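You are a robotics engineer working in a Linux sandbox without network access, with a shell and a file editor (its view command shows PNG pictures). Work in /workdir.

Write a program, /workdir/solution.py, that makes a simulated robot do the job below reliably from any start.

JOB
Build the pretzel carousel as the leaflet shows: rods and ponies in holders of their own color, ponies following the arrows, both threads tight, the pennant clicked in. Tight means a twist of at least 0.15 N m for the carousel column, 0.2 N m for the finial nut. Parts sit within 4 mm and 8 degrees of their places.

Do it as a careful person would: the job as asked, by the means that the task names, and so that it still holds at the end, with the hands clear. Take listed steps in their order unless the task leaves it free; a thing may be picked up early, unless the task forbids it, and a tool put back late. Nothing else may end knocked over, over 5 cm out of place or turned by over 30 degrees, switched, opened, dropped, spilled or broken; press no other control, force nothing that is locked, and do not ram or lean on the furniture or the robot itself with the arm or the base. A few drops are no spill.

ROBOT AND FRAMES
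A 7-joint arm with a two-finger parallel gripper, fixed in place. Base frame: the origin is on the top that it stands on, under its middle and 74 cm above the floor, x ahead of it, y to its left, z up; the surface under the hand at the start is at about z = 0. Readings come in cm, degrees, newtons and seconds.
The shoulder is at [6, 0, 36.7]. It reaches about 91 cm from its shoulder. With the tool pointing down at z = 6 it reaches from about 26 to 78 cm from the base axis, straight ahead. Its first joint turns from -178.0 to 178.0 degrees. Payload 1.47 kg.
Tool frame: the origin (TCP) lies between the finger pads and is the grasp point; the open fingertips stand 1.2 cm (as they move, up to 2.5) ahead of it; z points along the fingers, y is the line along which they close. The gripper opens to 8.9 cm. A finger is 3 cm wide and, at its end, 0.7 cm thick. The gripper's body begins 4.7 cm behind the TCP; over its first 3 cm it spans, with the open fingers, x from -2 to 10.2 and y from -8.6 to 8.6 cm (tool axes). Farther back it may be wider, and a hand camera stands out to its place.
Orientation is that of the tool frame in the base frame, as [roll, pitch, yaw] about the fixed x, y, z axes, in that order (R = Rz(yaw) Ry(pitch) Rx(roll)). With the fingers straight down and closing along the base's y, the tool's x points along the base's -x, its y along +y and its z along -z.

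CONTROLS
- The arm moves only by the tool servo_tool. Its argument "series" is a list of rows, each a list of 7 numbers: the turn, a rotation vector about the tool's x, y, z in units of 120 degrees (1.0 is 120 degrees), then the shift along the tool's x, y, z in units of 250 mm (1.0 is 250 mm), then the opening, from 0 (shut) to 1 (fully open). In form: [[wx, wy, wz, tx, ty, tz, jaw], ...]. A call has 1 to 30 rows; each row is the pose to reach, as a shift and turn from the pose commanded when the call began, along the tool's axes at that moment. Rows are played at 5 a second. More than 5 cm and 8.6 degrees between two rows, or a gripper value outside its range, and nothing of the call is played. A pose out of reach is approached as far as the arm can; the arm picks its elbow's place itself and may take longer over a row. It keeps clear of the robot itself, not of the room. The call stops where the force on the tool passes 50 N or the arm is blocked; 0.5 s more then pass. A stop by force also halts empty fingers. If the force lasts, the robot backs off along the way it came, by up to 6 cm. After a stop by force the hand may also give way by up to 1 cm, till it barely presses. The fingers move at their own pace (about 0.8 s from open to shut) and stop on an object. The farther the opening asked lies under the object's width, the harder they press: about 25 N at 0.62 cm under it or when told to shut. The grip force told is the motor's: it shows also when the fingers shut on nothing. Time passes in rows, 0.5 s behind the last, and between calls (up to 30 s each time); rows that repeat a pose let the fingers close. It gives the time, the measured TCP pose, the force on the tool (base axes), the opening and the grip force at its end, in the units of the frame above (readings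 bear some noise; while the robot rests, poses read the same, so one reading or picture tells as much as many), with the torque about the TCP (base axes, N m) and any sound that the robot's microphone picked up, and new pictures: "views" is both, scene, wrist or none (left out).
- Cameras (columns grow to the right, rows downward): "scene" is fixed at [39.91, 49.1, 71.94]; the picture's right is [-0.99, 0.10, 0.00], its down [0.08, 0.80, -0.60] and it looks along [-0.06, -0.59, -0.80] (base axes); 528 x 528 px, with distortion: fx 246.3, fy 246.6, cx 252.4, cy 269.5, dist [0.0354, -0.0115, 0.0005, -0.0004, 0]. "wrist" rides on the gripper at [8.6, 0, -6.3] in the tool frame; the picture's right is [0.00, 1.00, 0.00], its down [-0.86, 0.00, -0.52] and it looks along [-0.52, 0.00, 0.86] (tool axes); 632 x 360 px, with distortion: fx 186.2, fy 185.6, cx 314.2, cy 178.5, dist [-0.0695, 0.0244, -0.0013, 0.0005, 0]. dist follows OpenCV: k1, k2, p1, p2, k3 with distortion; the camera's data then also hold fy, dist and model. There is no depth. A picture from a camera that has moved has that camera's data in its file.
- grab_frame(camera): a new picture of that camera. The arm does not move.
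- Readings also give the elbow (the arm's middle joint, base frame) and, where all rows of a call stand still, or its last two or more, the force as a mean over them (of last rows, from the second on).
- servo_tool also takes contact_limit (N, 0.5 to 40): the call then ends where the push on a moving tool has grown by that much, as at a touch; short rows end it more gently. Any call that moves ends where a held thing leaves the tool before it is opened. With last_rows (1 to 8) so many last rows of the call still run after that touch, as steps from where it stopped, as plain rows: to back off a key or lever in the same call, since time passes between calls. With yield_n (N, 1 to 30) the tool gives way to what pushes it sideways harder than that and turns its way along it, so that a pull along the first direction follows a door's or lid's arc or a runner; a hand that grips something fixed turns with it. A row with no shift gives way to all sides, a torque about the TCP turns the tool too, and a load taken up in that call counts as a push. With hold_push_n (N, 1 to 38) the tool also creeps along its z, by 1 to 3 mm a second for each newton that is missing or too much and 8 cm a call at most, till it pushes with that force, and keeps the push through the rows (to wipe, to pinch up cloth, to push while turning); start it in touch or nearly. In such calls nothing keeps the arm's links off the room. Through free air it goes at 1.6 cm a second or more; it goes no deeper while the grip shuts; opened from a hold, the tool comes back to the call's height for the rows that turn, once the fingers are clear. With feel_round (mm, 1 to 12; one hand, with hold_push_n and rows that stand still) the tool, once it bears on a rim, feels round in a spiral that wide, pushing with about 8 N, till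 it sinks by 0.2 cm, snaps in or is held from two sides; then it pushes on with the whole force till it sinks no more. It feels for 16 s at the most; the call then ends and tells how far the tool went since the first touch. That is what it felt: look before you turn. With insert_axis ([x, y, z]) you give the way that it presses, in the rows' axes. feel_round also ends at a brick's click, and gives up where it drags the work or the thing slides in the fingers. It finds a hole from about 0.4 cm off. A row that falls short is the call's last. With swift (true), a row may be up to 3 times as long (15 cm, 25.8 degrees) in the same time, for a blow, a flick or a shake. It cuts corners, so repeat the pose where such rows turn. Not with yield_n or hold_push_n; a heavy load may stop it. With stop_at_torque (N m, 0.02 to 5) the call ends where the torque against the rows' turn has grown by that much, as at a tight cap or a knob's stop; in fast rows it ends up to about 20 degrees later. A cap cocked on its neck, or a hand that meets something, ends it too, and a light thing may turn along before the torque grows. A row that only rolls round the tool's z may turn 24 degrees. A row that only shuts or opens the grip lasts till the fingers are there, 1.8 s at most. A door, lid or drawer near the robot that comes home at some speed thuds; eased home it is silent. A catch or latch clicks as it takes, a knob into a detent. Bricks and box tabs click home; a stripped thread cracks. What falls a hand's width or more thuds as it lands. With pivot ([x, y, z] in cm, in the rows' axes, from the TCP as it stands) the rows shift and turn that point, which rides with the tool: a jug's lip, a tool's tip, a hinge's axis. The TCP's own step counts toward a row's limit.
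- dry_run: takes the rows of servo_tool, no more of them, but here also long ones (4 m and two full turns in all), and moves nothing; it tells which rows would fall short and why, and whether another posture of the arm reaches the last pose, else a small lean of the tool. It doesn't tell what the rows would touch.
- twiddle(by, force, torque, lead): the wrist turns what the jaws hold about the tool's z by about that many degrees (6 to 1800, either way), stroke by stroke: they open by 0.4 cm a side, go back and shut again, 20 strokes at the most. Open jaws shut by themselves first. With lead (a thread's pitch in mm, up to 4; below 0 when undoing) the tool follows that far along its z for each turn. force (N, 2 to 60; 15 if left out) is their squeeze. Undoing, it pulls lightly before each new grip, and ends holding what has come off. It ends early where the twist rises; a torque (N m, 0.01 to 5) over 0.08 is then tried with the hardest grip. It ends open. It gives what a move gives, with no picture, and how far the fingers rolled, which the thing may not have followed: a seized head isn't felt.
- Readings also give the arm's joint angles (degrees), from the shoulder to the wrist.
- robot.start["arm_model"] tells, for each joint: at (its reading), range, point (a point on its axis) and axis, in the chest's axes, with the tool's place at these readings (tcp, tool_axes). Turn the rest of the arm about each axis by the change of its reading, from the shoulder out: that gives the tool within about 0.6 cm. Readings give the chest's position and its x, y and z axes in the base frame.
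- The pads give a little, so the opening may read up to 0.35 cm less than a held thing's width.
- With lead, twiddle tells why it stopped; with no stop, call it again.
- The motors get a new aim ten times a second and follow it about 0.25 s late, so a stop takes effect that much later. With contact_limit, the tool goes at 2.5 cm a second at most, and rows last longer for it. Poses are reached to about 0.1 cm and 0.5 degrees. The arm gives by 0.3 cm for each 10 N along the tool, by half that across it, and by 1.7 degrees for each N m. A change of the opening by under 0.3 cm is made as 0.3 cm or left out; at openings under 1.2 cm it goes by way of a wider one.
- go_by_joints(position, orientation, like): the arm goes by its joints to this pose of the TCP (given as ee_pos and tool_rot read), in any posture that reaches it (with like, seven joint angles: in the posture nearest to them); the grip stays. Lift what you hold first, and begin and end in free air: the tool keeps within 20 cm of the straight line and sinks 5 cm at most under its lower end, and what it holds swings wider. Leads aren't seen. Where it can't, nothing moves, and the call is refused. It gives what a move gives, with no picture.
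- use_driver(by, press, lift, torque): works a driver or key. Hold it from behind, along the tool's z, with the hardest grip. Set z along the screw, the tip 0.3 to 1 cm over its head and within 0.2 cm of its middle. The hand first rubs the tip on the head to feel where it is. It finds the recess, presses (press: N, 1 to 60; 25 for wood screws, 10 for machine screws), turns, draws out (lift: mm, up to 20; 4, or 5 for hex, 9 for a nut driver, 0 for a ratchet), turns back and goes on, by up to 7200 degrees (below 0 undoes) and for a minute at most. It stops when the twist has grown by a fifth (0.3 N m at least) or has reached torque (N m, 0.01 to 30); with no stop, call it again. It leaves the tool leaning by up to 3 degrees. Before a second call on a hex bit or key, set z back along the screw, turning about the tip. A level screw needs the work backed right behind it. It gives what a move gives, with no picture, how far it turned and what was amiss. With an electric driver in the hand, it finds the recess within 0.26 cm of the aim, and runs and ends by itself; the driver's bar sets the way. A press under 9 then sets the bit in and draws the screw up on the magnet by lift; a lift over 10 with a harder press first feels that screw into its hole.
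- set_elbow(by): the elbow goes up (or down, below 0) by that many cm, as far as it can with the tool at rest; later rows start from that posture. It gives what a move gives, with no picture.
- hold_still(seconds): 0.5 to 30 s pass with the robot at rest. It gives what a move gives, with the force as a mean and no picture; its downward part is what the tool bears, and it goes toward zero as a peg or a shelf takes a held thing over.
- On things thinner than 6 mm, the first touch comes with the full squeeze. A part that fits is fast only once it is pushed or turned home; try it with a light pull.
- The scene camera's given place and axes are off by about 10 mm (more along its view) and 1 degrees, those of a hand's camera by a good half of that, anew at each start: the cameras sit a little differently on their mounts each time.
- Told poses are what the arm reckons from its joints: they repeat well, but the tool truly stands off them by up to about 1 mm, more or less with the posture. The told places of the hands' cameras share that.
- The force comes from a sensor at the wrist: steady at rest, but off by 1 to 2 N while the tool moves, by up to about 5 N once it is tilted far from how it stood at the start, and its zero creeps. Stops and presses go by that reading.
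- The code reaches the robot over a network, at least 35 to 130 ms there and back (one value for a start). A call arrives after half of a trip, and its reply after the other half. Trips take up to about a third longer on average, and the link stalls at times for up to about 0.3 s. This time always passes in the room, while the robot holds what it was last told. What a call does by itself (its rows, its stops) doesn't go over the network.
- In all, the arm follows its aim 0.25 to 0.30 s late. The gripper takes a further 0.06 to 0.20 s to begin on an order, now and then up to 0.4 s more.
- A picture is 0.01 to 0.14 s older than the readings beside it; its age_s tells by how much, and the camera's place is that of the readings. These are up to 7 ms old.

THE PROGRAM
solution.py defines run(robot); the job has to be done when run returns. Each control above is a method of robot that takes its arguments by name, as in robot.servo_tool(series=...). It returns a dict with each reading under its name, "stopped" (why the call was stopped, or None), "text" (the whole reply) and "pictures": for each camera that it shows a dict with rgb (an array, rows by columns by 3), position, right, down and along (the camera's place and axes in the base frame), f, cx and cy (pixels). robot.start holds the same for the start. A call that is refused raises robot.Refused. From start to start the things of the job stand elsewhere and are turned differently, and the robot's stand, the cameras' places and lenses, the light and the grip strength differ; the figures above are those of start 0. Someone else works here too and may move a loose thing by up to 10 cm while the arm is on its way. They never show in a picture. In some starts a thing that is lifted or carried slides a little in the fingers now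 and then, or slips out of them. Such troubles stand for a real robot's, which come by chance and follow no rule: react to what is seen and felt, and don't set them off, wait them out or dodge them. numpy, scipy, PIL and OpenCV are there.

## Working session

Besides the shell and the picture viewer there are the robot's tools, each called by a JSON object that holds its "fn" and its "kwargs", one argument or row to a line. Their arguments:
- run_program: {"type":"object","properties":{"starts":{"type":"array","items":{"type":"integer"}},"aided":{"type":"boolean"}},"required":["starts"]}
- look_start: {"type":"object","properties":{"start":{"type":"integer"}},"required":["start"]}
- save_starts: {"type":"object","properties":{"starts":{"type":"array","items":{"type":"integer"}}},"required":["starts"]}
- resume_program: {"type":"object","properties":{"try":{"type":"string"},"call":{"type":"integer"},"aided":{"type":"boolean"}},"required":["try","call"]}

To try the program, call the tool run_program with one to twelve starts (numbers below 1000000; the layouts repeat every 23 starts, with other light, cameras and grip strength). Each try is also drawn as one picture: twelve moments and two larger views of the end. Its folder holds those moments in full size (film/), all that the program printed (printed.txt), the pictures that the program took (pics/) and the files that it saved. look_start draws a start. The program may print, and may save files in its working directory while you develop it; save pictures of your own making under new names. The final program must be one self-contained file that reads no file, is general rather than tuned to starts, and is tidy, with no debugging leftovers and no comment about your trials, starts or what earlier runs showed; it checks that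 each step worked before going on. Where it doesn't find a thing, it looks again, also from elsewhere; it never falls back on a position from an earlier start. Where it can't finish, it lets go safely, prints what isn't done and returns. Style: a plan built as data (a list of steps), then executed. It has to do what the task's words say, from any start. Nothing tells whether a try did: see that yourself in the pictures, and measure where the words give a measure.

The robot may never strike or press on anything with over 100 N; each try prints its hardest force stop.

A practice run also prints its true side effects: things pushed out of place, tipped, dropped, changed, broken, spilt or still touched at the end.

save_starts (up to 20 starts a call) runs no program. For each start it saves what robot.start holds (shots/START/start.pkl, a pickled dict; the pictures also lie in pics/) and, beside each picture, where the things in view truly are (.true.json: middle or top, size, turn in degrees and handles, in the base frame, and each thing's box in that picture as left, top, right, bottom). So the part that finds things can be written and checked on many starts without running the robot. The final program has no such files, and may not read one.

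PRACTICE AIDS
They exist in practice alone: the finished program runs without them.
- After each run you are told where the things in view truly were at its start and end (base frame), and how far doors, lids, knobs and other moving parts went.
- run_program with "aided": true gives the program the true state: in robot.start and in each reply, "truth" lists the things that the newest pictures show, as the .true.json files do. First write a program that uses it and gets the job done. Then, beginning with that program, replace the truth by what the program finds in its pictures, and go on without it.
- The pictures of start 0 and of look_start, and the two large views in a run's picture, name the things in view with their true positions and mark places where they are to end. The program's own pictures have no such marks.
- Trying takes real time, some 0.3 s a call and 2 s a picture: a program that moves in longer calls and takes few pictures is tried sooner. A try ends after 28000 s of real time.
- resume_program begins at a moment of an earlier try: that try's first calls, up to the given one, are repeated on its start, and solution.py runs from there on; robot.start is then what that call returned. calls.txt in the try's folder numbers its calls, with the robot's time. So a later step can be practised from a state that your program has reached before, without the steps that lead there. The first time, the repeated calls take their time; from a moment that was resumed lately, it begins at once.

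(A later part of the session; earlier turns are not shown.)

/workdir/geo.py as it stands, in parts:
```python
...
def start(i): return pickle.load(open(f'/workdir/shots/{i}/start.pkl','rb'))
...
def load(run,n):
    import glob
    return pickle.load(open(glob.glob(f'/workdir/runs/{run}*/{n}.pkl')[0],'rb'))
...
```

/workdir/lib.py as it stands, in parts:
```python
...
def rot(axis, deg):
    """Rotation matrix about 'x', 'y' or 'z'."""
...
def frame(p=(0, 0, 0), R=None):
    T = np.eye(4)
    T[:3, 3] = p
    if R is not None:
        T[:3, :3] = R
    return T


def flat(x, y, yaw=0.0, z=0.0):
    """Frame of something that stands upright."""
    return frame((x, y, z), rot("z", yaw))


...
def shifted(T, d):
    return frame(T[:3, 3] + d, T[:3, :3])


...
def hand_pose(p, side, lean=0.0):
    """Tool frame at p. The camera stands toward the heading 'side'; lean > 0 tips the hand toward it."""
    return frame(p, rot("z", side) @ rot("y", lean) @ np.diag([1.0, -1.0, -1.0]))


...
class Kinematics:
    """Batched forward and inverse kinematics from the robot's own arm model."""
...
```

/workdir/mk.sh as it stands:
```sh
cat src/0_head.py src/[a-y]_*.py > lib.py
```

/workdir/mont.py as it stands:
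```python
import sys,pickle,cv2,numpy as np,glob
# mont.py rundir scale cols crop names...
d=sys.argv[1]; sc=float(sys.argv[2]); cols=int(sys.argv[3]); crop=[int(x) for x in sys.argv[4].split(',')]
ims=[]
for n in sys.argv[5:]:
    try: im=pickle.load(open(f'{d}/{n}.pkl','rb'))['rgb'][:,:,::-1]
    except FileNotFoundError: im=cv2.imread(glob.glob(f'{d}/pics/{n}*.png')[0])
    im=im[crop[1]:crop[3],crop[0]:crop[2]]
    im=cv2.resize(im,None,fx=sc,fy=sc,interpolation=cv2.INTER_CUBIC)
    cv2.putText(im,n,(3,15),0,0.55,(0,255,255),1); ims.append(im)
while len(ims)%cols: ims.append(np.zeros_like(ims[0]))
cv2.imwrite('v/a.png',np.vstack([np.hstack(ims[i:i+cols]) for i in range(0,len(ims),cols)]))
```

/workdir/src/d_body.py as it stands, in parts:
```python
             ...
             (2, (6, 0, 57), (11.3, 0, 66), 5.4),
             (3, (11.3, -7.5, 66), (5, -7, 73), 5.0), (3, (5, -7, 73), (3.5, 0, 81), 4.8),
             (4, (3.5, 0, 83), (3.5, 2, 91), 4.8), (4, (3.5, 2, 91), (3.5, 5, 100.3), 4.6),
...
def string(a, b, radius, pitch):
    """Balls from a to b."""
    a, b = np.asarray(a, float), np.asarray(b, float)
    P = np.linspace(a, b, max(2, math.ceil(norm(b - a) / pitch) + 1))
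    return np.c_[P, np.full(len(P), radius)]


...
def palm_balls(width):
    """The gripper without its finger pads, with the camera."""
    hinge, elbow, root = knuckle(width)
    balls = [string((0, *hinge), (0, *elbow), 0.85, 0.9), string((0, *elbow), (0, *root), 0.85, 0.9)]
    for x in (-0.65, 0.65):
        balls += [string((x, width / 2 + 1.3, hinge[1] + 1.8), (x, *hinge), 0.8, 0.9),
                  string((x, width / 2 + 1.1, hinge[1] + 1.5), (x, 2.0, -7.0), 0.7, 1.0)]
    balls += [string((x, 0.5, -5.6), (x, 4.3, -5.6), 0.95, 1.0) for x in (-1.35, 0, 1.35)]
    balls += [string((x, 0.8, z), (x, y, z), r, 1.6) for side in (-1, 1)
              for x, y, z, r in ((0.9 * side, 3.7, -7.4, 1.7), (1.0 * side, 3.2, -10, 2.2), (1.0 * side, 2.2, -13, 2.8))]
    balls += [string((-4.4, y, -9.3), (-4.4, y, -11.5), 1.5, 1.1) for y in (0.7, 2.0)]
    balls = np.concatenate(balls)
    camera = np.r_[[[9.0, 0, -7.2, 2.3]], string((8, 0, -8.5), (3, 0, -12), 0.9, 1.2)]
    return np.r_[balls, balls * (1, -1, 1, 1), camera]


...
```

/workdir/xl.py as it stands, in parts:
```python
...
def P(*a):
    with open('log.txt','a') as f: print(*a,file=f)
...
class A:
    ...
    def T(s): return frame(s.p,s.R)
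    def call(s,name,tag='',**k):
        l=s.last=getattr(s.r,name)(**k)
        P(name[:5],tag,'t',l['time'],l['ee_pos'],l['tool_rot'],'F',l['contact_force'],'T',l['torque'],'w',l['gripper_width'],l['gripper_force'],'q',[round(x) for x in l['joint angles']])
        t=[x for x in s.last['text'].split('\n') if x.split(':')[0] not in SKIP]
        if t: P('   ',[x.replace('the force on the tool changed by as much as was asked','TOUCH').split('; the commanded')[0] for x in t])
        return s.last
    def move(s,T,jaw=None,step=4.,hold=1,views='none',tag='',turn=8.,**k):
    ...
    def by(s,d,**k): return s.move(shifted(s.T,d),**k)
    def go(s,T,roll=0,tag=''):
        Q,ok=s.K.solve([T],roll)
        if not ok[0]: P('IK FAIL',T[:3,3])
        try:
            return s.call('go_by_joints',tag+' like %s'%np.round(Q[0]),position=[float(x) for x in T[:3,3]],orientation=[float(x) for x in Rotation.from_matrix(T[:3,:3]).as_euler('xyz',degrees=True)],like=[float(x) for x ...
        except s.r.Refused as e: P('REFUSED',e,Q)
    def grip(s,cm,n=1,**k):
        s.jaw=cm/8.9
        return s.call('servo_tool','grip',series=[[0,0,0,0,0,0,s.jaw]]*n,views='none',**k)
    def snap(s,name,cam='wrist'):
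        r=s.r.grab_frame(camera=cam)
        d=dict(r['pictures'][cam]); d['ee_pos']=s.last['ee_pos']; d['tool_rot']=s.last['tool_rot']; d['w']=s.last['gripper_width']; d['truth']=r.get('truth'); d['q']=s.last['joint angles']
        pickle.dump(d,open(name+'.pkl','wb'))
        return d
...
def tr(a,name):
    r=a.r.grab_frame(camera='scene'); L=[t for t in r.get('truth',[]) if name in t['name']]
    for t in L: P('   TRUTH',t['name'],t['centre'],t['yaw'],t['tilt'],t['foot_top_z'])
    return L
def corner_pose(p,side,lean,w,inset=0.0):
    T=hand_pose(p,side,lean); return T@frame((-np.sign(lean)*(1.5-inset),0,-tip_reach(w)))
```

View /workdir/v/a.png

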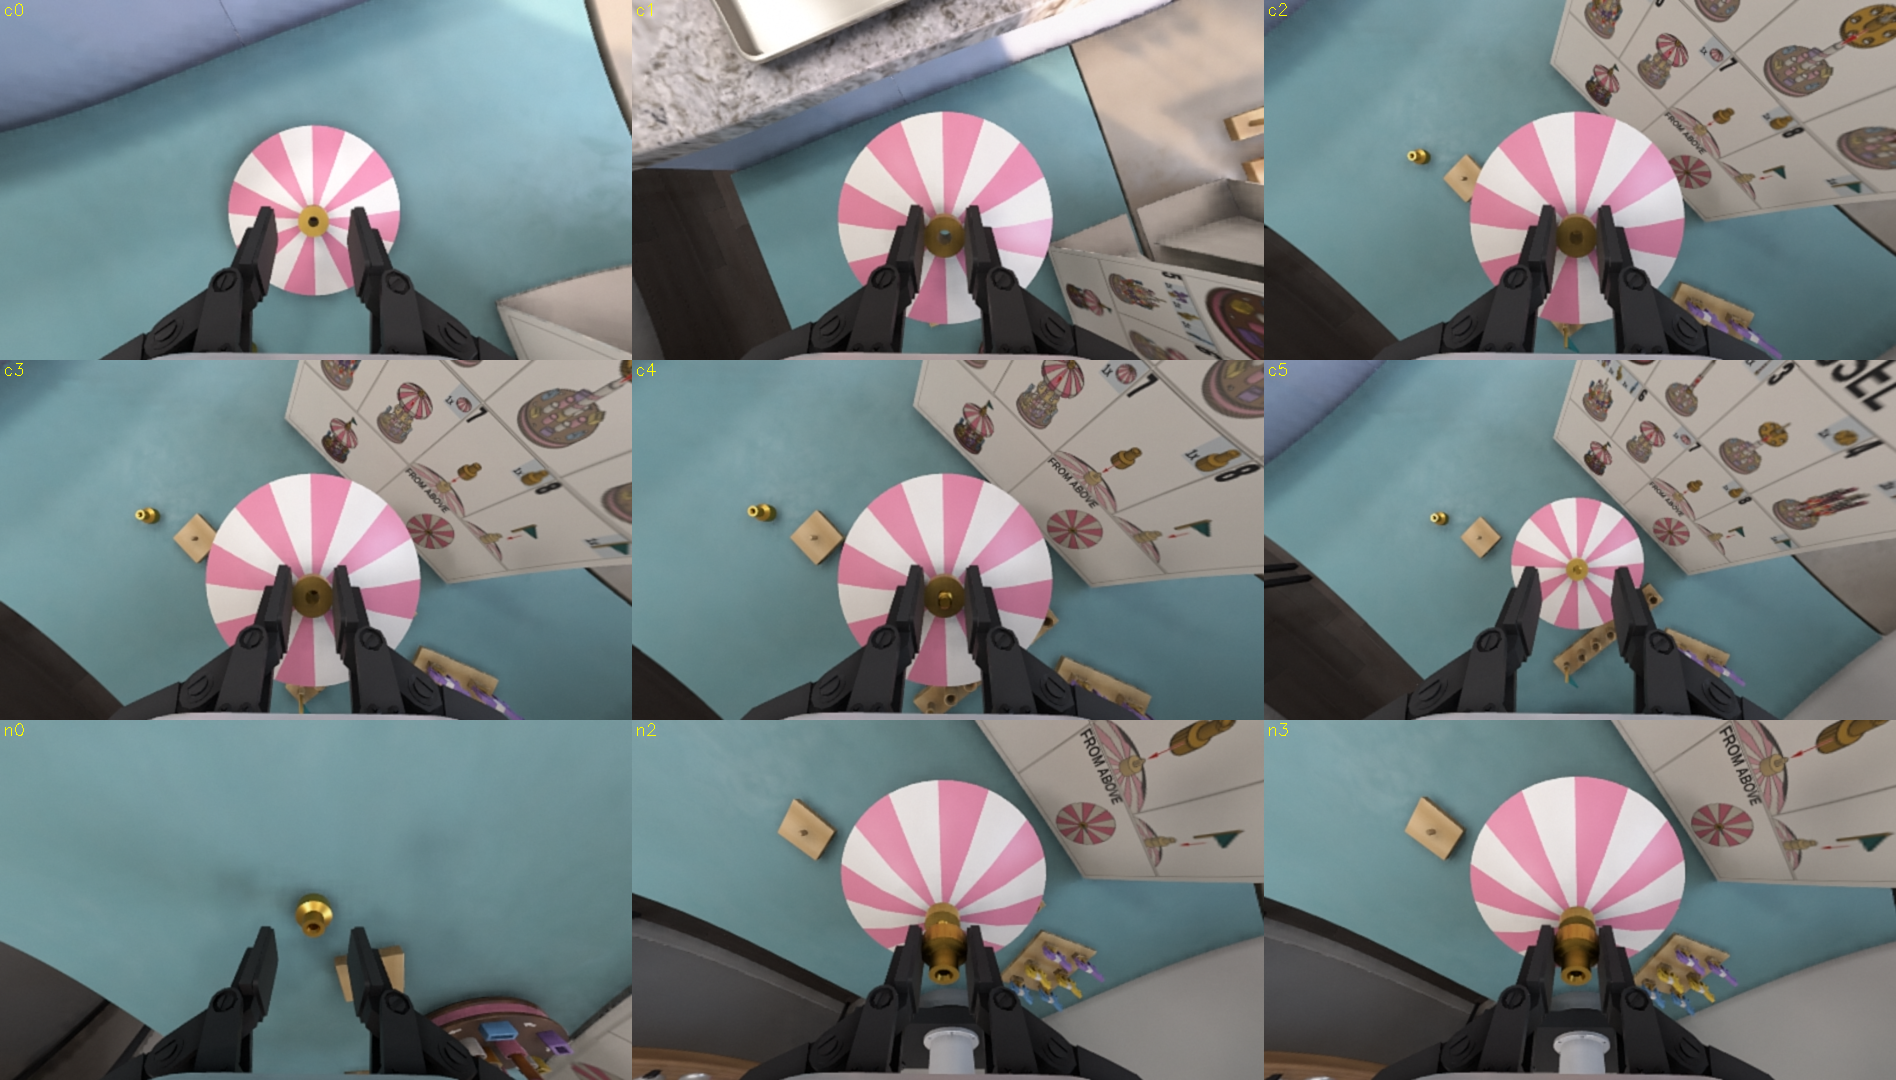

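```bash
cd /workdir && cat > solution.py <<'E'
import sys; sys.path.insert(0,'/workdir')
from xl import *
def run(robot):
    a=A(robot); a.jaw=4.15/8.9
    for k in range(3):
        a.call('twiddle',by=1000,force=15,torque=0.25,lead=1.4); tr(a,'base')
        if a.last['stopped']: break
    a.jaw=3.7/8.9
    a.move(hand_pose(a.p,30),turn=20)
    a.grip(0)
    for k in range(1,9):
        a.move(a.T@frame(R=rot('z',3)),turn=1.6,hold=2)
    tr(a,'base')
    a.grip(4.5); a.by((0,0,6)); a.snap('n4')
    G=hand_pose((22.95,3.54,4.5),40.3,30)
    a.go(shifted(G,(0,0,22))); a.move(shifted(G,(0,0,6))); a.snap('p0')
    a.move(shifted(hand_pose((22.95,3.54,4.5),0,30),(0,0,8))); a.snap('p1')
    a.move(shifted(hand_pose((22.95,3.54,4.5),-45,30),(0,0,12))); a.snap('p2')
    a.move(shifted(G,(0,0,6)))
E
```

```text
(no output)
```

{"fn": "resume_program", "kwargs": {
  "try": "018_start21",
  "call": 194,
  "aided": true
}}

```text
start 21: the program ran to its end; ended at 562 s after 26 calls; force stops 0; side effects: none; picture: runs/019_start21/film.png
truly, at the start (base frame, cm): carousel base middle [47.1, 1.3, 2.1], turned -136.0 degrees; rod guide middle [63.4, 14.5, 1.0], turned -121.0 degrees; pink pretzel rod middle [25.7, 0.3, 7.4], turned 40.0 degrees; white pretzel rod middle [33.1, -8.4, 7.4], turned 40.0 degrees; pink pretzel rod middle [28.2, -2.6, 7.4], turned 40.0 degrees; white pretzel rod middle [35.5, -11.3, 7.4], turned 40.0 degrees; pink pretzel rod middle [30.6, -5.5, 7.4], turned 40.0 degrees; white pretzel rod middle [38.0, -14.2, 7.4], turned 40.0 degrees; blue pony middle [16.3, -15.8, 4.0], turned -113.0 degrees; yellow pony middle [21.8, -18.2, 4.0], turned -113.0 degrees; purple pony middle [27.3, -20.6, 4.0], turned -113.0 degrees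; blue pony middle [12.9, -23.7, 4.0], turned -113.0 degrees; yellow pony middle [18.4, -26.1, 4.0], turned -113.0 degrees; purple pony middle [23.9, -28.5, 4.0], turned -113.0 degrees; striped canopy middle [73.7, 31.1, 2.9], turned 48.0 degrees; carousel column middle [41.9, 27.0, 1.1], turned 32.0 degrees
truly, at the end (base frame, cm): carousel base middle [47.0, 1.2, 2.1], turned -137.0 degrees; pink pretzel rod middle [44.5, 4.3, 8.8], turned -176.0 degrees; blue pony middle [16.3, -15.8, 4.0], turned -113.0 degrees; yellow pony middle [21.8, -18.2, 4.0], turned -113.0 degrees; purple pony middle [27.3, -20.6, 4.0], turned -113.0 degrees; blue pony middle [12.9, -23.7, 4.0], turned -113.0 degrees; yellow pony middle [18.4, -26.1, 4.0], turned -113.0 degrees; purple pony middle [23.9, -28.5, 4.0], turned -113.0 degrees; striped canopy middle [47.0, 1.2, 15.9], turned 10.0 degrees; finial nut middle [47.0, 1.2, 20.2], turned -57.0 degrees; pennant middle [21.6, 2.3, 3.3], turned -140.0 degrees; rod holder middle [30.5, -5.3, 1.5], turned -140.0 degrees; pony board middle [20.1, -22.2, 1.1], turned -113.0 degrees; peg block middle [50.6, 22.3, 1.2], turned -135.0 degrees; leaflet middle [64.3, -14.8, 13.3], turned -135.0 degrees
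```

```bash
cd /workdir && d=$(ls -d runs/*/ | tail -1); echo $d; cut -c1-190 $d/log.txt; tail -1 $d/calls.txt; python3 mont.py $d 2 2 100,60,532,330 n4 p0 p1 p2; python3 -c "
import geo
for n in ('n4','p0','p1','p2'):
  for t in geo.load('019',n)['truth']:
    if 'pony' not in t['name'] or 'board' in t['name']: print(n,{k:v for k,v in t.items() if k!='box'})
" | sort -u -k3 | cut -c1-200
```

```text
runs/019_start21/
twidd  t 499.8 [47.14, 1.22, 21.44] [-179.3, 0.4, -150.8] F [-0.4, -0.5, 0.0] T [0.09, -0.07, 0.0] w 4.15 0.1 q [-2, -2, 3, 139, 0, 42, 153]
    ['fingers rolled: 900.0', 'strokes: 6']
   TRUTH carousel base [47.2, 1.2, 2.1] -136.0 0 [0.0, 4.2]
twidd  t 534.9 [47.11, 1.26, 21.31] [-179.7, -0.7, -66.4] F [-0.4, 0.0, -0.2] T [0.01, -0.06, 0.0] w 4.15 0.0 q [0, -1, 2, 139, -1, 42, 69]
    ['fingers rolled: 309.0', 'strokes: 4', 'stopped: the twist at the wrist rose to the torque asked for']
   TRUTH carousel base [47.2, 1.2, 2.1] -136.0 0 [0.0, 4.2]
servo  t 536.7 [47.09, 1.27, 21.29] [179.8, 0.1, 30.0] F [0.1, -0.6, 0.0] T [0.09, 0.01, 0.0] w 3.65 0.0 q [1, -1, 1, 139, 0, 42, -28]
servo grip t 537.9 [47.13, 1.21, 21.31] [179.7, 0.1, 29.9] F [1.4, -2.7, 0.0] T [0.06, 0.0, -0.03] w 2.76 27.4 q [1, -1, 1, 139, 0, 42, -28]
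servo  t 539.3 [47.17, 1.23, 21.31] [179.8, -0.1, 27.0] F [2.2, -2.6, 0.3] T [0.03, 0.01, 0.03] w 2.76 28.0 q [1, -1, 1, 139, 0, 42, -25]
servo  t 540.7 [47.15, 1.22, 21.31] [179.7, -0.2, 24.0] F [1.2, -3.4, -0.2] T [0.04, -0.01, 0.16] w 2.71 27.8 q [1, -1, 1, 139, 0, 42, -22]
servo  t 542.1 [47.18, 1.23, 21.32] [179.8, 0.1, 21.1] F [1.4, -3.8, 0.2] T [0.11, -0.06, 0.24] w 2.71 28.7 q [1, -1, 1, 138, 0, 42, -19]
servo  t 543.5 [47.16, 1.23, 21.31] [179.8, 0.0, 18.5] F [1.4, -3.7, -0.1] T [0.04, -0.03, 0.23] w 2.71 28.2 q [1, -1, 1, 139, 0, 42, -16]
servo  t 544.9 [47.11, 1.22, 21.32] [180.0, 0.0, 15.4] F [1.0, -2.1, -0.1] T [0.01, 0.0, 0.38] w 2.71 27.9 q [0, -1, 1, 139, 0, 42, -14]
servo  t 546.3 [47.13, 1.23, 21.31] [179.9, 0.0, 12.3] F [0.6, -1.9, 0.4] T [0.12, -0.03, 0.28] w 2.76 28.4 q [0, -1, 1, 139, 0, 42, -10]
servo  t 547.7 [47.16, 1.23, 21.31] [179.8, -0.1, 9.6] F [0.6, -1.9, 0.0] T [0.09, -0.02, 0.29] w 2.76 28.1 q [0, -1, 1, 139, 0, 42, -8]
servo  t 549.1 [47.13, 1.23, 21.31] [179.7, -0.2, 6.4] F [2.7, -3.0, 0.2] T [0.06, -0.05, 0.23] w 2.81 27.6 q [0, -1, 1, 139, 0, 42, -4]
   TRUTH carousel base [47.0, 1.2, 2.1] -137.0 0 [0.0, 4.2]
servo grip t 550.1 [47.11, 1.31, 21.33] [-179.8, -0.2, 5.9] F [-0.1, -0.2, 0.1] T [0.05, -0.03, 0.0] w 4.51 0.1 q [0, -1, 1, 139, 0, 42, -4]
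servo  t 551.3 [47.1, 1.34, 27.32] [-179.9, 0.0, 5.9] F [-0.1, -0.7, 0.3] T [0.12, -0.03, 0.0] w 4.51 0.0 q [0, -7, 1, 134, 0, 53, -4]
go_by  like [ 23. -31.   0. 155.  -8.  85. -14.] t 552.8 [22.89, 3.51, 26.53] [179.7, 29.8, 40.1] F [0.2, 0.2, 0.0] T [-0.02, 0.03, 0.0] w 4.51 0.1 q [23, -31, 1, 156, -8, 84, -14]
servo  t 554.5 [22.91, 3.58, 10.53] [-179.5, 30.3, 40.5] F [0.1, 0.2, 0.4] T [0.01, -0.02, 0.01] w 4.51 0.3 q [21, -1, 1, 164, -12, 47, -8]
servo  t 556.6 [23.03, 3.52, 12.49] [-179.9, 29.7, 0.4] F [-0.1, -0.2, 0.1] T [0.04, -0.02, -0.01] w 4.51 0.1 q [14, -5, -6, 163, 4, 52, 4]
servo  t 558.6 [22.86, 3.57, 16.43] [-179.9, 30.1, -45.3] F [-0.2, -0.2, 0.0] T [0.04, -0.03, -0.02] w 4.51 0.1 q [3, -22, -13, 168, 16, 58, 26]
servo  t 561.7 [22.94, 3.55, 10.53] [179.9, 30.0, 40.4] F [0.3, 0.1, -0.1] T [-0.01, 0.04, 0.01] w 4.51 0.1 q [20, -1, 2, 164, -13, 47, -8]
220 561.7 s servo_tool
n4 {'name': 'carousel base', 'centre': [47.0, 1.2, 2.1], 'size': [18.4, 18.4, 4.2], 'yaw': -137.0, 'tilt': 0, 'foot_top_z': [0.0, 4.2]}
n4 {'name': 'finial nut', 'centre': [47.0, 1.2, 20.2], 'size': [2.8, 2.8, 2.7], 'yaw': -57.0, 'tilt': 0, 'foot_top_z': [18.8, 21.5]}
n4 {'name': 'leaflet', 'centre': [64.3, -14.8, 13.3], 'size': [42.0, 19.3, 26.5], 'yaw': -135.0, 'tilt': 0, 'foot_top_z': [0.0, 26.5]}
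n4 {'name': 'peg block', 'centre': [50.6, 22.3, 1.2], 'size': [6.4, 6.4, 2.4], 'yaw': -135.0, 'tilt': 0, 'foot_top_z': [0.0, 2.4]}
n4 {'name': 'pennant', 'centre': [21.6, 2.3, 3.3], 'size': [3.9, 0.6, 4.5], 'yaw': -140.0, 'tilt': 7, 'foot_top_z': [0.8, 5.7]}
n4 {'name': 'pink pretzel rod', 'centre': [44.5, 4.3, 8.8], 'size': [1.5, 1.5, 12.4], 'yaw': -176.0, 'tilt': 2, 'foot_top_z': [2.6, 15.1]}
n4 {'name': 'pony board', 'centre': [20.1, -22.2, 1.1], 'size': [15.6, 17.0, 2.1], 'yaw': -113.0, 'tilt': 0, 'foot_top_z': [0.0, 2.1]}
n4 {'name': 'rod holder', 'centre': [30.5, -5.3, 1.5], 'size': [4.8, 27.0, 3.0], 'yaw': -140.0, 'tilt': 0, 'foot_top_z': [0.0, 3.0]}
n4 {'name': 'striped canopy', 'centre': [47.0, 1.2, 15.9], 'size': [18.4, 18.4, 5.8], 'yaw': 10.0, 'tilt': 0, 'foot_top_z': [13.0, 18.8]}
```

View /workdir/v/a.png

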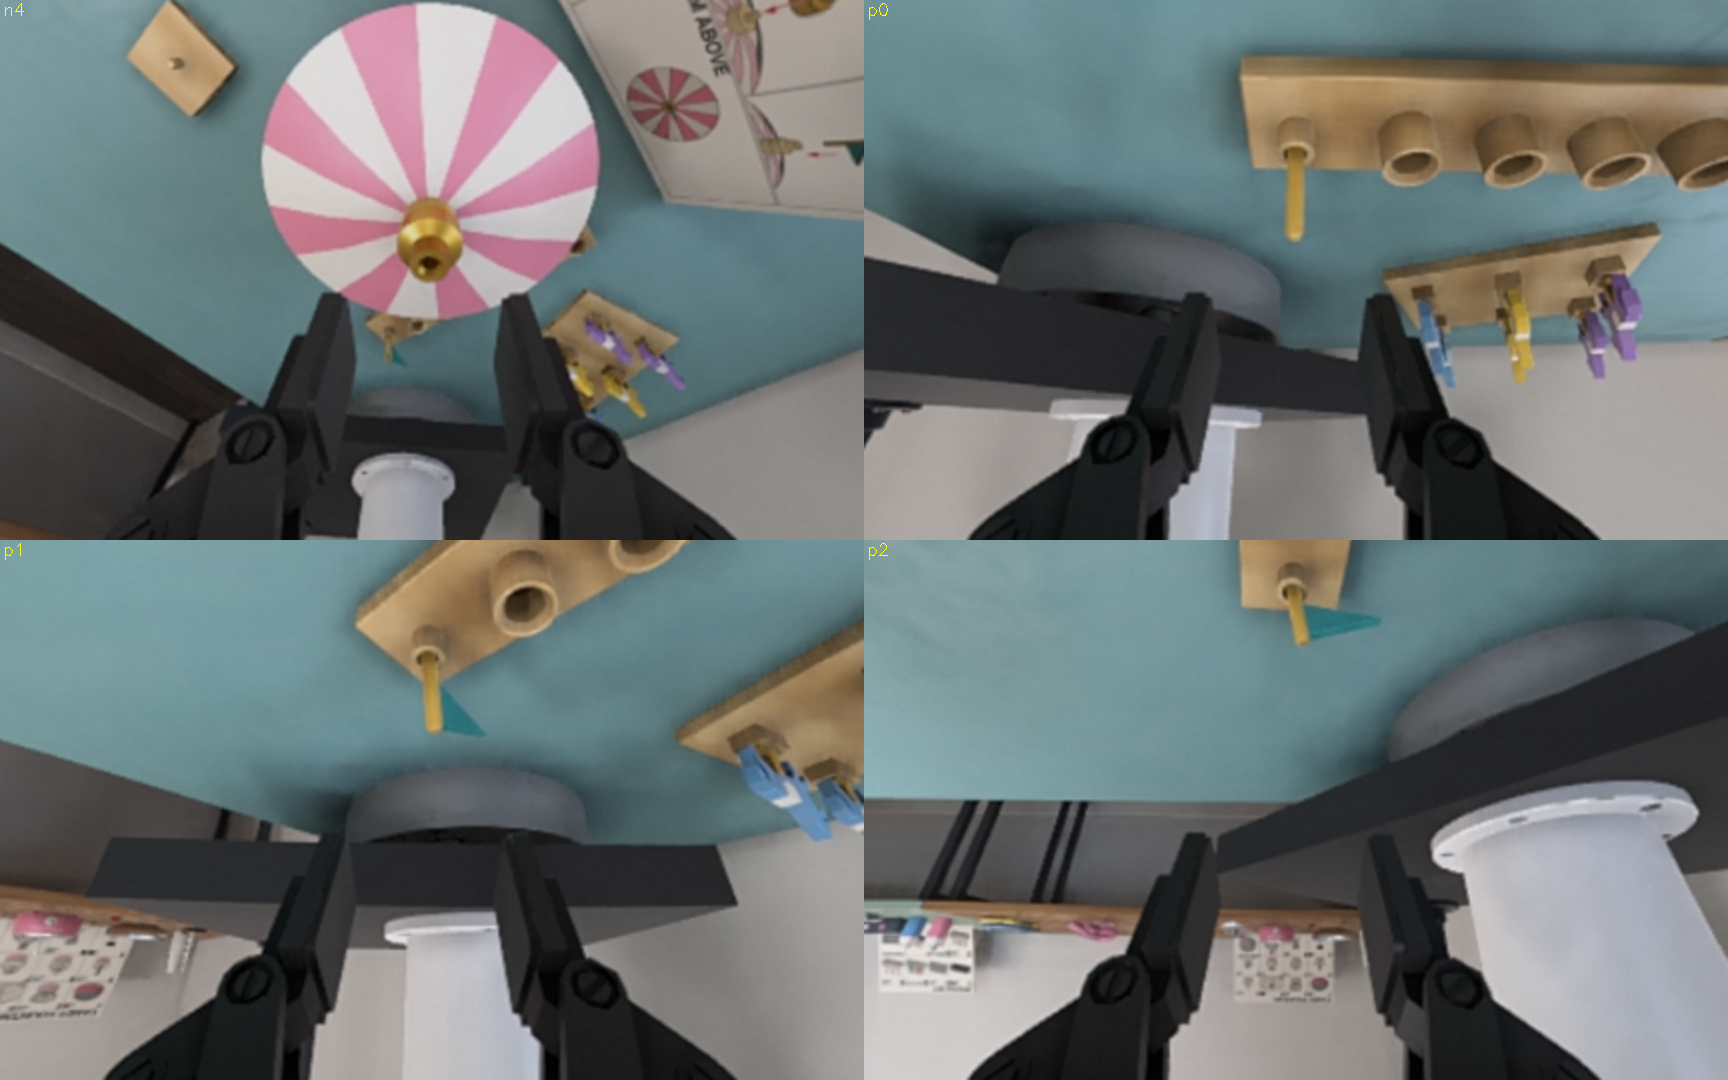

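```bash
cd /workdir && cat > solution.py <<'E'
import sys; sys.path.insert(0,'/workdir')
from xl import *
def tw(a,name):
    r=a.r.grab_frame(camera='wrist')
    for t in r.get('truth',[]):
        if name in t['name']: P('   TRUTH',t['name'],t['centre'],t['yaw'],t['tilt'],t['foot_top_z'])
def run(robot):
    a=A(robot); a.jaw=2.5/8.9
    F=frame((23.06,3.53,1.27),rot('z',-140)@rot('y',7))
    g=shifted(corner_pose((0,0,2.0),180,30,0.6),(-0.3,0,0))
    a.move(shifted(F@g,(0,0,3))); a.move(F@g,contact_limit=4); a.snap('a0'); a.grip(0); a.snap('a1'); tw(a,'penn')
    a.move(shifted(a.T,F[:3,2]*2),step=0.7); a.by((0,0,24)); a.snap('a2'); tw(a,'penn')
    def at(z): return flat(47.05+0.1,1.24,180,z)@g
    a.go(at(26)); a.move(at(22.3)); a.snap('a3'); tw(a,'penn')
    a.move(at(19),step=0.3,contact_limit=3,tag='IN'); a.snap('a4'); tw(a,'penn')
    for k in range(8):
        a.by((0,0,-0.15),hold=2); tw(a,'penn')
        if a.last['contact_force'][2]>38: break
    a.snap('a5')
E
```

```text
(no output)
```

{"fn": "resume_program", "kwargs": {
  "try": "019_start21",
  "call": 220,
  "aided": true
}}

```text
start 21: the program ran to its end; ended at 586 s after 34 calls; force stops 0; side effects: cr flag is still touched; picture: runs/020_start21/film.png
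truly, at the start (base frame, cm): carousel base middle [47.1, 1.3, 2.1], turned -136.0 degrees; rod guide middle [63.4, 14.5, 1.0], turned -121.0 degrees; pink pretzel rod middle [25.7, 0.3, 7.4], turned 40.0 degrees; white pretzel rod middle [33.1, -8.4, 7.4], turned 40.0 degrees; pink pretzel rod middle [28.2, -2.6, 7.4], turned 40.0 degrees; white pretzel rod middle [35.5, -11.3, 7.4], turned 40.0 degrees; pink pretzel rod middle [30.6, -5.5, 7.4], turned 40.0 degrees; white pretzel rod middle [38.0, -14.2, 7.4], turned 40.0 degrees; blue pony middle [16.3, -15.8, 4.0], turned -113.0 degrees; yellow pony middle [21.8, -18.2, 4.0], turned -113.0 degrees; purple pony middle [27.3, -20.6, 4.0], turned -113.0 degrees; blue pony middle [12.9, -23.7, 4.0], turned -113.0 degrees; yellow pony middle [18.4, -26.1, 4.0], turned -113.0 degrees; purple pony middle [23.9, -28.5, 4.0], turned -113.0 degrees; striped canopy middle [73.7, 31.1, 2.9], turned 48.0 degrees; carousel column middle [41.9, 27.0, 1.1], turned 32.0 degrees
truly, at the end (base frame, cm): carousel base middle [47.0, 1.2, 2.1], turned -137.0 degrees; pink pretzel rod middle [44.5, 4.3, 8.8], turned -176.0 degrees; blue pony middle [16.3, -15.8, 4.0], turned -113.0 degrees; yellow pony middle [21.8, -18.2, 4.0], turned -113.0 degrees; purple pony middle [27.3, -20.6, 4.0], turned -113.0 degrees; blue pony middle [12.9, -23.7, 4.0], turned -113.0 degrees; yellow pony middle [18.4, -26.1, 4.0], turned -113.0 degrees; purple pony middle [23.9, -28.5, 4.0], turned -113.0 degrees; striped canopy middle [47.0, 1.2, 15.9], turned 10.0 degrees; finial nut middle [47.1, 1.2, 20.2], turned -57.0 degrees; pennant middle [45.5, 1.2, 22.8], turned -180.0 degrees; leaflet middle [64.3, -14.8, 13.3], turned -135.0 degrees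; rod holder middle [30.5, -5.3, 1.5], turned -140.0 degrees; peg block middle [50.6, 22.3, 1.2], turned -135.0 degrees; pony board middle [20.1, -22.2, 1.1], turned -113.0 degrees
```

```bash
cd /workdir && d=$(ls -d runs/*/ | tail -1); echo $d; cut -c1-190 $d/log.txt; tail -1 $d/calls.txt; python3 mont.py $d 2.5 3 200,120,432,300 a0 a1 a2 a3 a4 a5
```

```text
runs/020_start21/
servo  t 562.6 [22.78, 3.19, 9.2] [179.8, 23.3, 39.9] F [0.2, -0.1, -0.1] T [0.02, 0.01, -0.01] w 2.52 0.1 q [18, -4, 0, 170, -15, 36, -8]
servo  t 564.7 [22.82, 3.37, 6.14] [-179.7, 23.1, 40.1] F [-0.1, -0.2, 0.3] T [0.04, -0.03, 0.0] w 2.52 0.1 q [17, 6, 0, 168, -19, 28, -5]
servo grip t 565.9 [22.79, 3.35, 6.14] [-179.7, 23.2, 40.1] F [0.1, -0.4, 0.1] T [0.05, -0.01, 0.0] w 0.6 27.0 q [17, 6, 0, 168, -19, 28, -5]
   TRUTH pennant [21.6, 2.3, 3.3] -140.0 7 [0.8, 5.7]
servo  t 567.4 [22.6, 3.27, 8.1] [-179.7, 23.0, 40.1] F [0.1, -0.4, 0.0] T [0.07, -0.01, -0.02] w 0.6 26.8 q [17, 0, 0, 170, -16, 33, -8]
servo  t 569.6 [22.55, 3.28, 32.1] [-179.8, 23.0, 40.1] F [-0.1, -0.1, -0.1] T [0.03, -0.02, 0.01] w 0.6 26.9 q [22, -43, 0, 152, -7, 93, -17]
   TRUTH pennant [21.3, 2.3, 29.2] -140.0 7 [26.8, 31.7]
go_by  like [  1.  15.   0. 100.   1.  95.   1.] t 572.4 [47.29, 1.26, 30.9] [-179.8, 30.1, 0.1] F [0.1, 0.1, 0.0] T [0.01, 0.01, 0.01] w 0.6 26.7 q [1, 15, 0, 100, 1, 95, 1]
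servo  t 574.2 [47.54, 1.18, 27.19] [179.7, 29.9, -0.2] F [0.0, -0.1, -0.3] T [0.01, -0.01, 0.0] w 0.6 27.0 q [2, 18, 0, 103, 0, 89, 1]
   TRUTH pennant [45.6, 1.2, 24.5] -180.0 1 [22.3, 26.8]
servo IN t 576.0 [47.43, 1.26, 26.16] [179.7, 29.9, -0.2] F [-0.4, 0.3, 0.0] T [-0.02, -0.02, 0.02] w 0.6 26.9 q [2, 18, 0, 104, 0, 88, 1]
    ['stopped in row 5: TOUCH']
   TRUTH pennant [45.5, 1.3, 23.5] -180.0 1 [21.3, 25.8]
servo  t 577.2 [47.42, 1.24, 26.11] [179.6, 30.0, -0.2] F [-1.3, -0.1, 1.8] T [-0.02, 0.03, 0.01] w 0.6 26.5 q [2, 18, 0, 104, 0, 88, 1]
   TRUTH pennant [45.5, 1.2, 23.5] -180.0 1 [21.2, 25.8]
servo  t 578.5 [47.37, 1.25, 25.89] [179.7, 30.0, -0.2] F [-1.0, -0.3, 0.0] T [0.01, -0.01, 0.0] w 0.6 26.4 q [2, 18, 0, 104, 0, 88, 1]
   TRUTH pennant [45.5, 1.2, 23.2] -180.0 1 [21.0, 25.5]
servo  t 579.7 [47.4, 1.24, 25.77] [179.6, 30.1, -0.2] F [-2.5, -0.8, 0.7] T [0.02, 0.08, -0.01] w 0.6 26.7 q [2, 18, 0, 104, 0, 88, 1]
   TRUTH pennant [45.5, 1.2, 23.1] -180.0 1 [20.9, 25.4]
servo  t 581.0 [47.4, 1.25, 25.57] [179.6, 30.1, -0.2] F [-2.5, -0.7, 0.1] T [-0.02, 0.15, 0.02] w 0.6 27.3 q [2, 18, 0, 104, 0, 87, 1]
   TRUTH pennant [45.5, 1.2, 22.9] -180.0 1 [20.7, 25.2]
servo  t 582.2 [47.41, 1.26, 25.51] [179.6, 30.1, -0.2] F [-3.2, -0.9, 1.6] T [0.0, 0.1, 0.01] w 0.6 26.6 q [2, 19, 0, 104, 0, 87, 1]
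   TRUTH pennant [45.5, 1.2, 22.9] -180.0 1 [20.6, 25.2]
servo  t 583.5 [47.42, 1.26, 25.5] [179.6, 30.1, -0.2] F [-4.7, -1.0, 5.2] T [0.02, 0.15, 0.0] w 0.6 27.1 q [2, 19, 0, 104, 0, 87, 1]
   TRUTH pennant [45.5, 1.2, 22.9] -180.0 1 [20.6, 25.1]
servo  t 584.7 [47.42, 1.25, 25.49] [179.7, 30.1, -0.2] F [-5.9, -1.0, 7.9] T [0.02, 0.15, 0.01] w 0.6 26.6 q [2, 19, 0, 104, 0, 87, 1]
   TRUTH pennant [45.5, 1.2, 22.8] -180.0 1 [20.6, 25.1]
servo  t 585.9 [47.42, 1.25, 25.47] [179.7, 30.1, -0.2] F [-6.8, -1.1, 10.1] T [0.04, 0.16, 0.01] w 0.6 27.0 q [2, 19, 0, 104, 0, 87, 1]
   TRUTH pennant [45.5, 1.2, 22.8] -180.0 1 [20.5, 25.1]
254 586.0 s grab_frame
```

View /workdir/v/a.png

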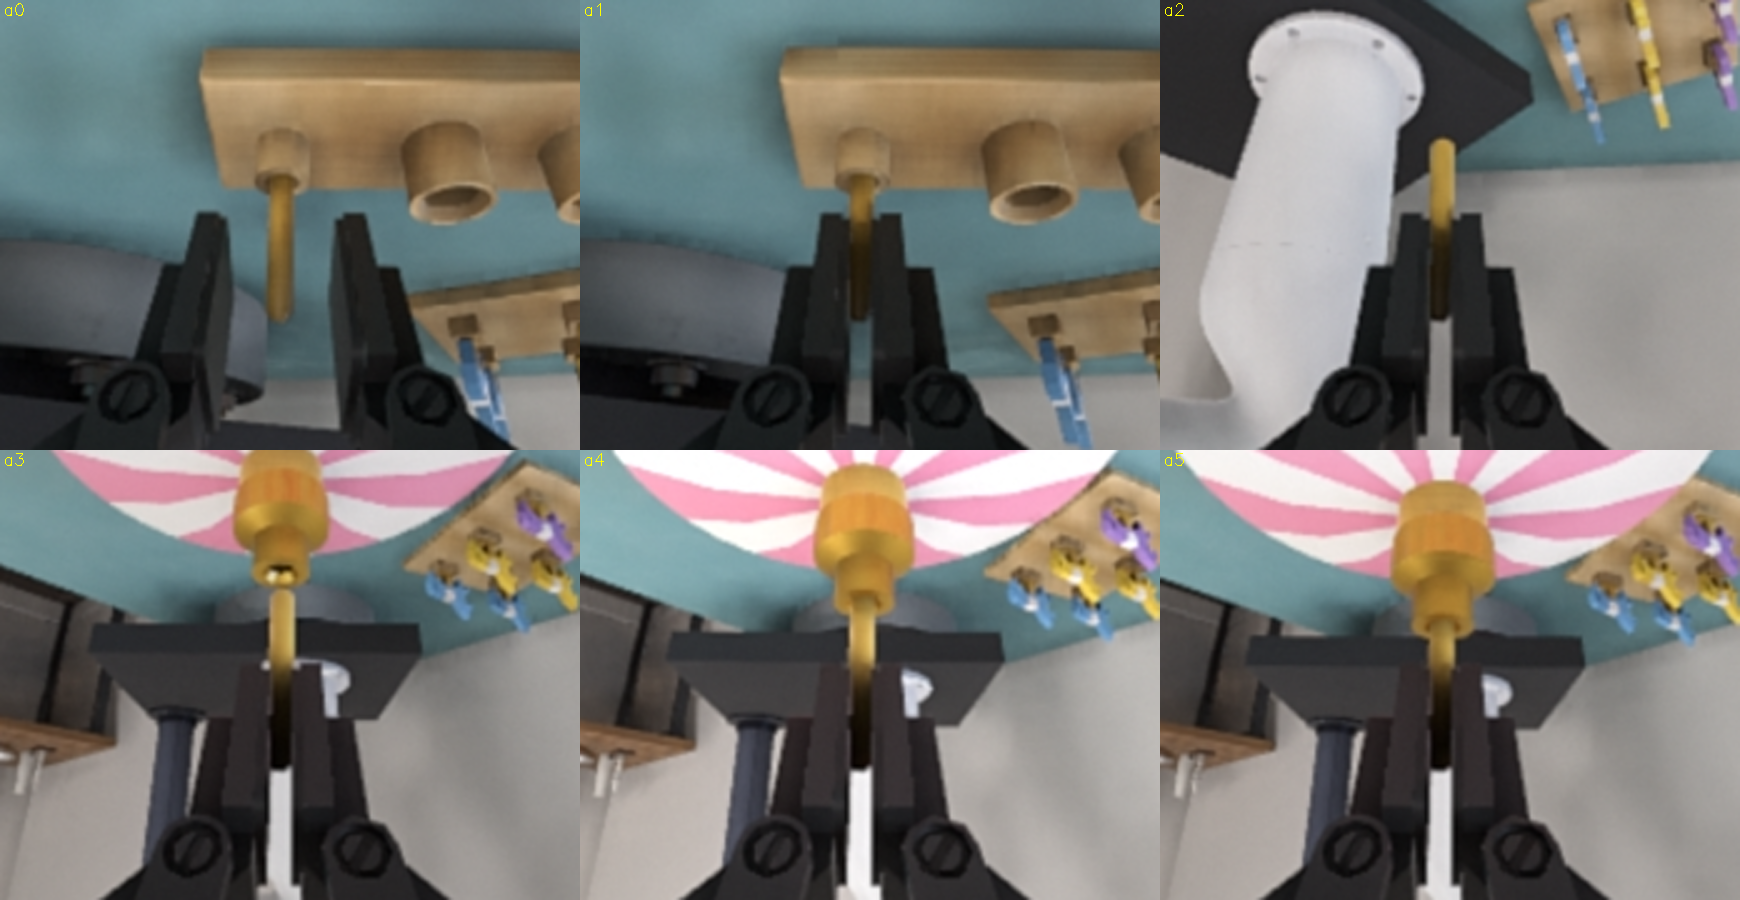

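```bash
cd /workdir && cat >> xl.py <<'E'
def tw(a,name):
    r=a.r.grab_frame(camera='wrist')
    for t in r.get('truth',[]):
        if name in t['name']: P('   TRUTH',t['name'],t['centre'],t['yaw'],t['tilt'],t['foot_top_z'])
E
cat > solution.py <<'E'
import sys; sys.path.insert(0,'/workdir')
from xl import *
def run(robot):
    a=A(robot); a.jaw=0
    for k in range(10):
        a.by((-0.05,0,-0.15),hold=2); tw(a,'penn')
        if a.last['contact_force'][2]>36 or 'click' in a.last['text']: P(a.last['text'],a.last.keys()); break
    a.snap('a5')
    a.by((0.2,0,0.8),hold=2); tw(a,'penn')
    for k in range(3): a.by((0,0,0.15),hold=2); tw(a,'penn')
E
```

```text
(no output)
```

{"fn": "resume_program", "kwargs": {
  "try": "020_start21",
  "call": 254,
  "aided": true
}}

```text
start 21: the program ran to its end; ended at 603 s after 29 calls; force stops 0; side effects: cr flag is still touched; picture: runs/021_start21/film.png
truly, at the start (base frame, cm): carousel base middle [47.1, 1.3, 2.1], turned -136.0 degrees; rod guide middle [63.4, 14.5, 1.0], turned -121.0 degrees; pink pretzel rod middle [25.7, 0.3, 7.4], turned 40.0 degrees; white pretzel rod middle [33.1, -8.4, 7.4], turned 40.0 degrees; pink pretzel rod middle [28.2, -2.6, 7.4], turned 40.0 degrees; white pretzel rod middle [35.5, -11.3, 7.4], turned 40.0 degrees; pink pretzel rod middle [30.6, -5.5, 7.4], turned 40.0 degrees; white pretzel rod middle [38.0, -14.2, 7.4], turned 40.0 degrees; blue pony middle [16.3, -15.8, 4.0], turned -113.0 degrees; yellow pony middle [21.8, -18.2, 4.0], turned -113.0 degrees; purple pony middle [27.3, -20.6, 4.0], turned -113.0 degrees; blue pony middle [12.9, -23.7, 4.0], turned -113.0 degrees; yellow pony middle [18.4, -26.1, 4.0], turned -113.0 degrees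; purple pony middle [23.9, -28.5, 4.0], turned -113.0 degrees; striped canopy middle [73.7, 31.1, 2.9], turned 48.0 degrees; carousel column middle [41.9, 27.0, 1.1], turned 32.0 degrees
truly, at the end (base frame, cm): carousel base middle [47.0, 1.2, 2.1], turned -137.0 degrees; pink pretzel rod middle [44.5, 4.3, 8.8], turned -176.0 degrees; blue pony middle [16.3, -15.8, 4.0], turned -113.0 degrees; yellow pony middle [21.8, -18.2, 4.0], turned -113.0 degrees; purple pony middle [27.3, -20.6, 4.0], turned -113.0 degrees; blue pony middle [12.9, -23.7, 4.0], turned -113.0 degrees; yellow pony middle [18.4, -26.1, 4.0], turned -113.0 degrees; purple pony middle [23.9, -28.5, 4.0], turned -113.0 degrees; striped canopy middle [47.0, 1.3, 15.9], turned 10.0 degrees; finial nut middle [47.0, 1.2, 20.2], turned -57.0 degrees; pennant middle [45.3, 1.2, 22.7], turned -180.0 degrees; leaflet middle [64.3, -14.8, 13.3], turned -135.0 degrees; rod holder middle [30.5, -5.3, 1.5], turned -140.0 degrees; peg block middle [50.6, 22.3, 1.2], turned -135.0 degrees; pony board middle [20.1, -22.2, 1.1], turned -113.0 degrees
```

```bash
cd /workdir && d=$(ls -d runs/*/ | tail -1); echo $d; cut -c1-290 $d/log.txt; tail -1 $d/calls.txt
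```

```text
runs/021_start21/
servo  t 587.2 [47.43, 1.22, 25.45] [179.7, 30.0, -0.1] F [-6.8, -0.8, 13.9] T [0.04, 0.2, 0.02] w 0.6 27.0 q [2, 18, 0, 105, 0, 87, 1]
   TRUTH pennant [45.5, 1.2, 22.8] -180.0 1 [20.5, 25.1]
servo  t 588.5 [47.43, 1.22, 25.44] [179.7, 30.0, -0.1] F [-7.3, -0.9, 16.5] T [0.07, 0.26, -0.01] w 0.6 26.7 q [2, 18, 0, 105, 0, 87, 1]
   TRUTH pennant [45.5, 1.2, 22.8] -180.0 1 [20.5, 25.1]
servo  t 589.7 [47.42, 1.22, 25.43] [179.7, 29.9, -0.1] F [-6.5, -0.3, 18.2] T [0.04, 0.23, 0.01] w 0.6 27.0 q [2, 18, 0, 105, 0, 87, 1]
   TRUTH pennant [45.5, 1.2, 22.8] -180.0 1 [20.5, 25.1]
servo  t 591.0 [47.37, 1.21, 25.3] [179.7, 30.0, -0.1] F [-7.5, 0.1, 21.0] T [0.0, 0.3, 0.03] w 0.6 26.9 q [2, 19, 0, 105, 0, 87, 1]
    ['heard: snap']
   TRUTH pennant [45.5, 1.2, 22.7] -180.0 1 [20.4, 25.0]
servo  t 592.2 [47.37, 1.22, 25.25] [179.7, 29.7, -0.2] F [-5.9, -1.0, 21.6] T [-0.01, 0.21, 0.02] w 0.6 26.4 q [2, 18, 0, 105, 0, 86, 1]
   TRUTH pennant [45.5, 1.2, 22.7] -180.0 1 [20.4, 25.0]
servo  t 593.4 [47.4, 1.21, 25.15] [179.6, 29.6, -0.2] F [-5.6, -1.3, 22.4] T [0.0, 0.2, 0.01] w 0.6 27.0 q [2, 18, 0, 105, 0, 86, 1]
   TRUTH pennant [45.5, 1.2, 22.7] -180.0 1 [20.4, 25.0]
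servo  t 594.7 [47.42, 1.22, 25.06] [179.7, 29.5, -0.2] F [-4.0, -0.8, 23.0] T [0.0, 0.15, 0.02] w 0.6 26.8 q [2, 18, 0, 105, 0, 86, 1]
   TRUTH pennant [45.5, 1.2, 22.7] -180.0 1 [20.4, 25.0]
servo  t 595.9 [47.43, 1.2, 24.93] [179.7, 29.3, -0.2] F [-2.4, -0.3, 22.4] T [0.0, 0.08, 0.03] w 0.6 26.8 q [2, 18, 0, 106, 0, 85, 1]
   TRUTH pennant [45.4, 1.2, 22.7] -180.0 1 [20.4, 25.0]
servo  t 597.2 [47.45, 1.22, 24.81] [179.8, 29.3, -0.1] F [-2.1, -0.3, 23.0] T [0.02, 0.17, 0.02] w 0.6 26.7 q [2, 18, 0, 106, 0, 85, 1]
   TRUTH pennant [45.4, 1.2, 22.7] -180.0 0 [20.4, 24.9]
servo  t 598.4 [47.43, 1.23, 24.67] [179.8, 29.2, -0.1] F [-1.0, -0.2, 23.4] T [0.06, 0.1, 0.0] w 0.6 26.8 q [2, 18, 0, 106, 0, 85, 1]
   TRUTH pennant [45.4, 1.2, 22.7] -180.0 0 [20.4, 24.9]
servo  t 599.7 [47.41, 1.24, 24.68] [179.7, 29.4, -0.2] F [1.2, -1.0, 5.2] T [0.03, -0.13, 0.02] w 0.6 26.8 q [2, 18, 0, 106, 0, 85, 1]
   TRUTH pennant [45.4, 1.2, 22.7] -180.0 0 [20.4, 24.9]
servo  t 601.0 [47.41, 1.24, 24.68] [179.7, 29.4, -0.2] F [1.9, -1.2, 3.3] T [0.04, -0.18, 0.02] w 0.6 27.2 q [2, 18, 0, 106, 0, 85, 1]
   TRUTH pennant [45.4, 1.2, 22.7] -180.0 0 [20.4, 24.9]
servo  t 602.2 [47.39, 1.24, 24.68] [179.7, 29.3, -0.2] F [3.8, -1.0, -1.4] T [0.0, -0.24, 0.04] w 0.6 26.9 q [2, 18, 0, 106, 0, 85, 1]
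   TRUTH pennant [45.4, 1.2, 22.7] -180.0 0 [20.4, 24.9]
servo  t 603.4 [47.36, 1.25, 24.68] [179.7, 29.4, -0.2] F [4.0, -0.6, -3.5] T [0.01, -0.26, 0.02] w 0.6 26.7 q [2, 18, 0, 106, 0, 85, 1]
   TRUTH pennant [45.3, 1.2, 22.7] -180.0 0 [20.4, 24.9]
283 603.5 s grab_frame
```

```bash
cd /workdir
python3 - <<'E'
import re
s=open('src/d_body.py').read()
s=s.replace("(3, (11.3, -7.5, 66), (5, -7, 73), 5.0), (3, (5, -7, 73), (3.5, 0, 81), 4.8),","(3, (11.3, 7.5, 66), (5, 7, 73), 5.0), (3, (5, 7, 73), (3.5, 0, 81), 4.8),")
s=s.replace("camera = np.r_[[[9.0, 0, -7.2, 2.3]], string((8, 0, -8.5), (3, 0, -12), 0.9, 1.2)]","camera = np.r_[[[9.5, 0, -8.0, 2.4]], string((8, 0, -9), (3.5, 0, -12.5), 0.9, 1.2)]")
open('src/d_body.py','w').write(s)
E
sh mk.sh; python3 - <<'E'
from xl import *
import geo
K=Kinematics(geo.start(0)); print(K.limits.T); print(np.round(K.axes,2),np.round(K.points,1))
E
python3 m7.py
```

```text
[[-175. -116. -175.   -3. -175.  -95. -175.]
 [ 175.  118.  175.  181.  175.  178.  175.]]
[[ 0.  0.  1.]
 [-0.  1.  0.]
 [ 0. -0.  1.]
 [-0.  1.  0.]
 [ 0. -0.  1.]
 [-0.  1.  0.]
 [ 0. -0.  1.]] [[  6.    0.   36.7]
 [  6.    0.   36.7]
 [  6.    0.   66. ]
 [ 11.3   0.   66. ]
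 [  3.5   0.  100.3]
 [  3.5   0.  100.3]
 [ -4.1   0.  110. ]]
```

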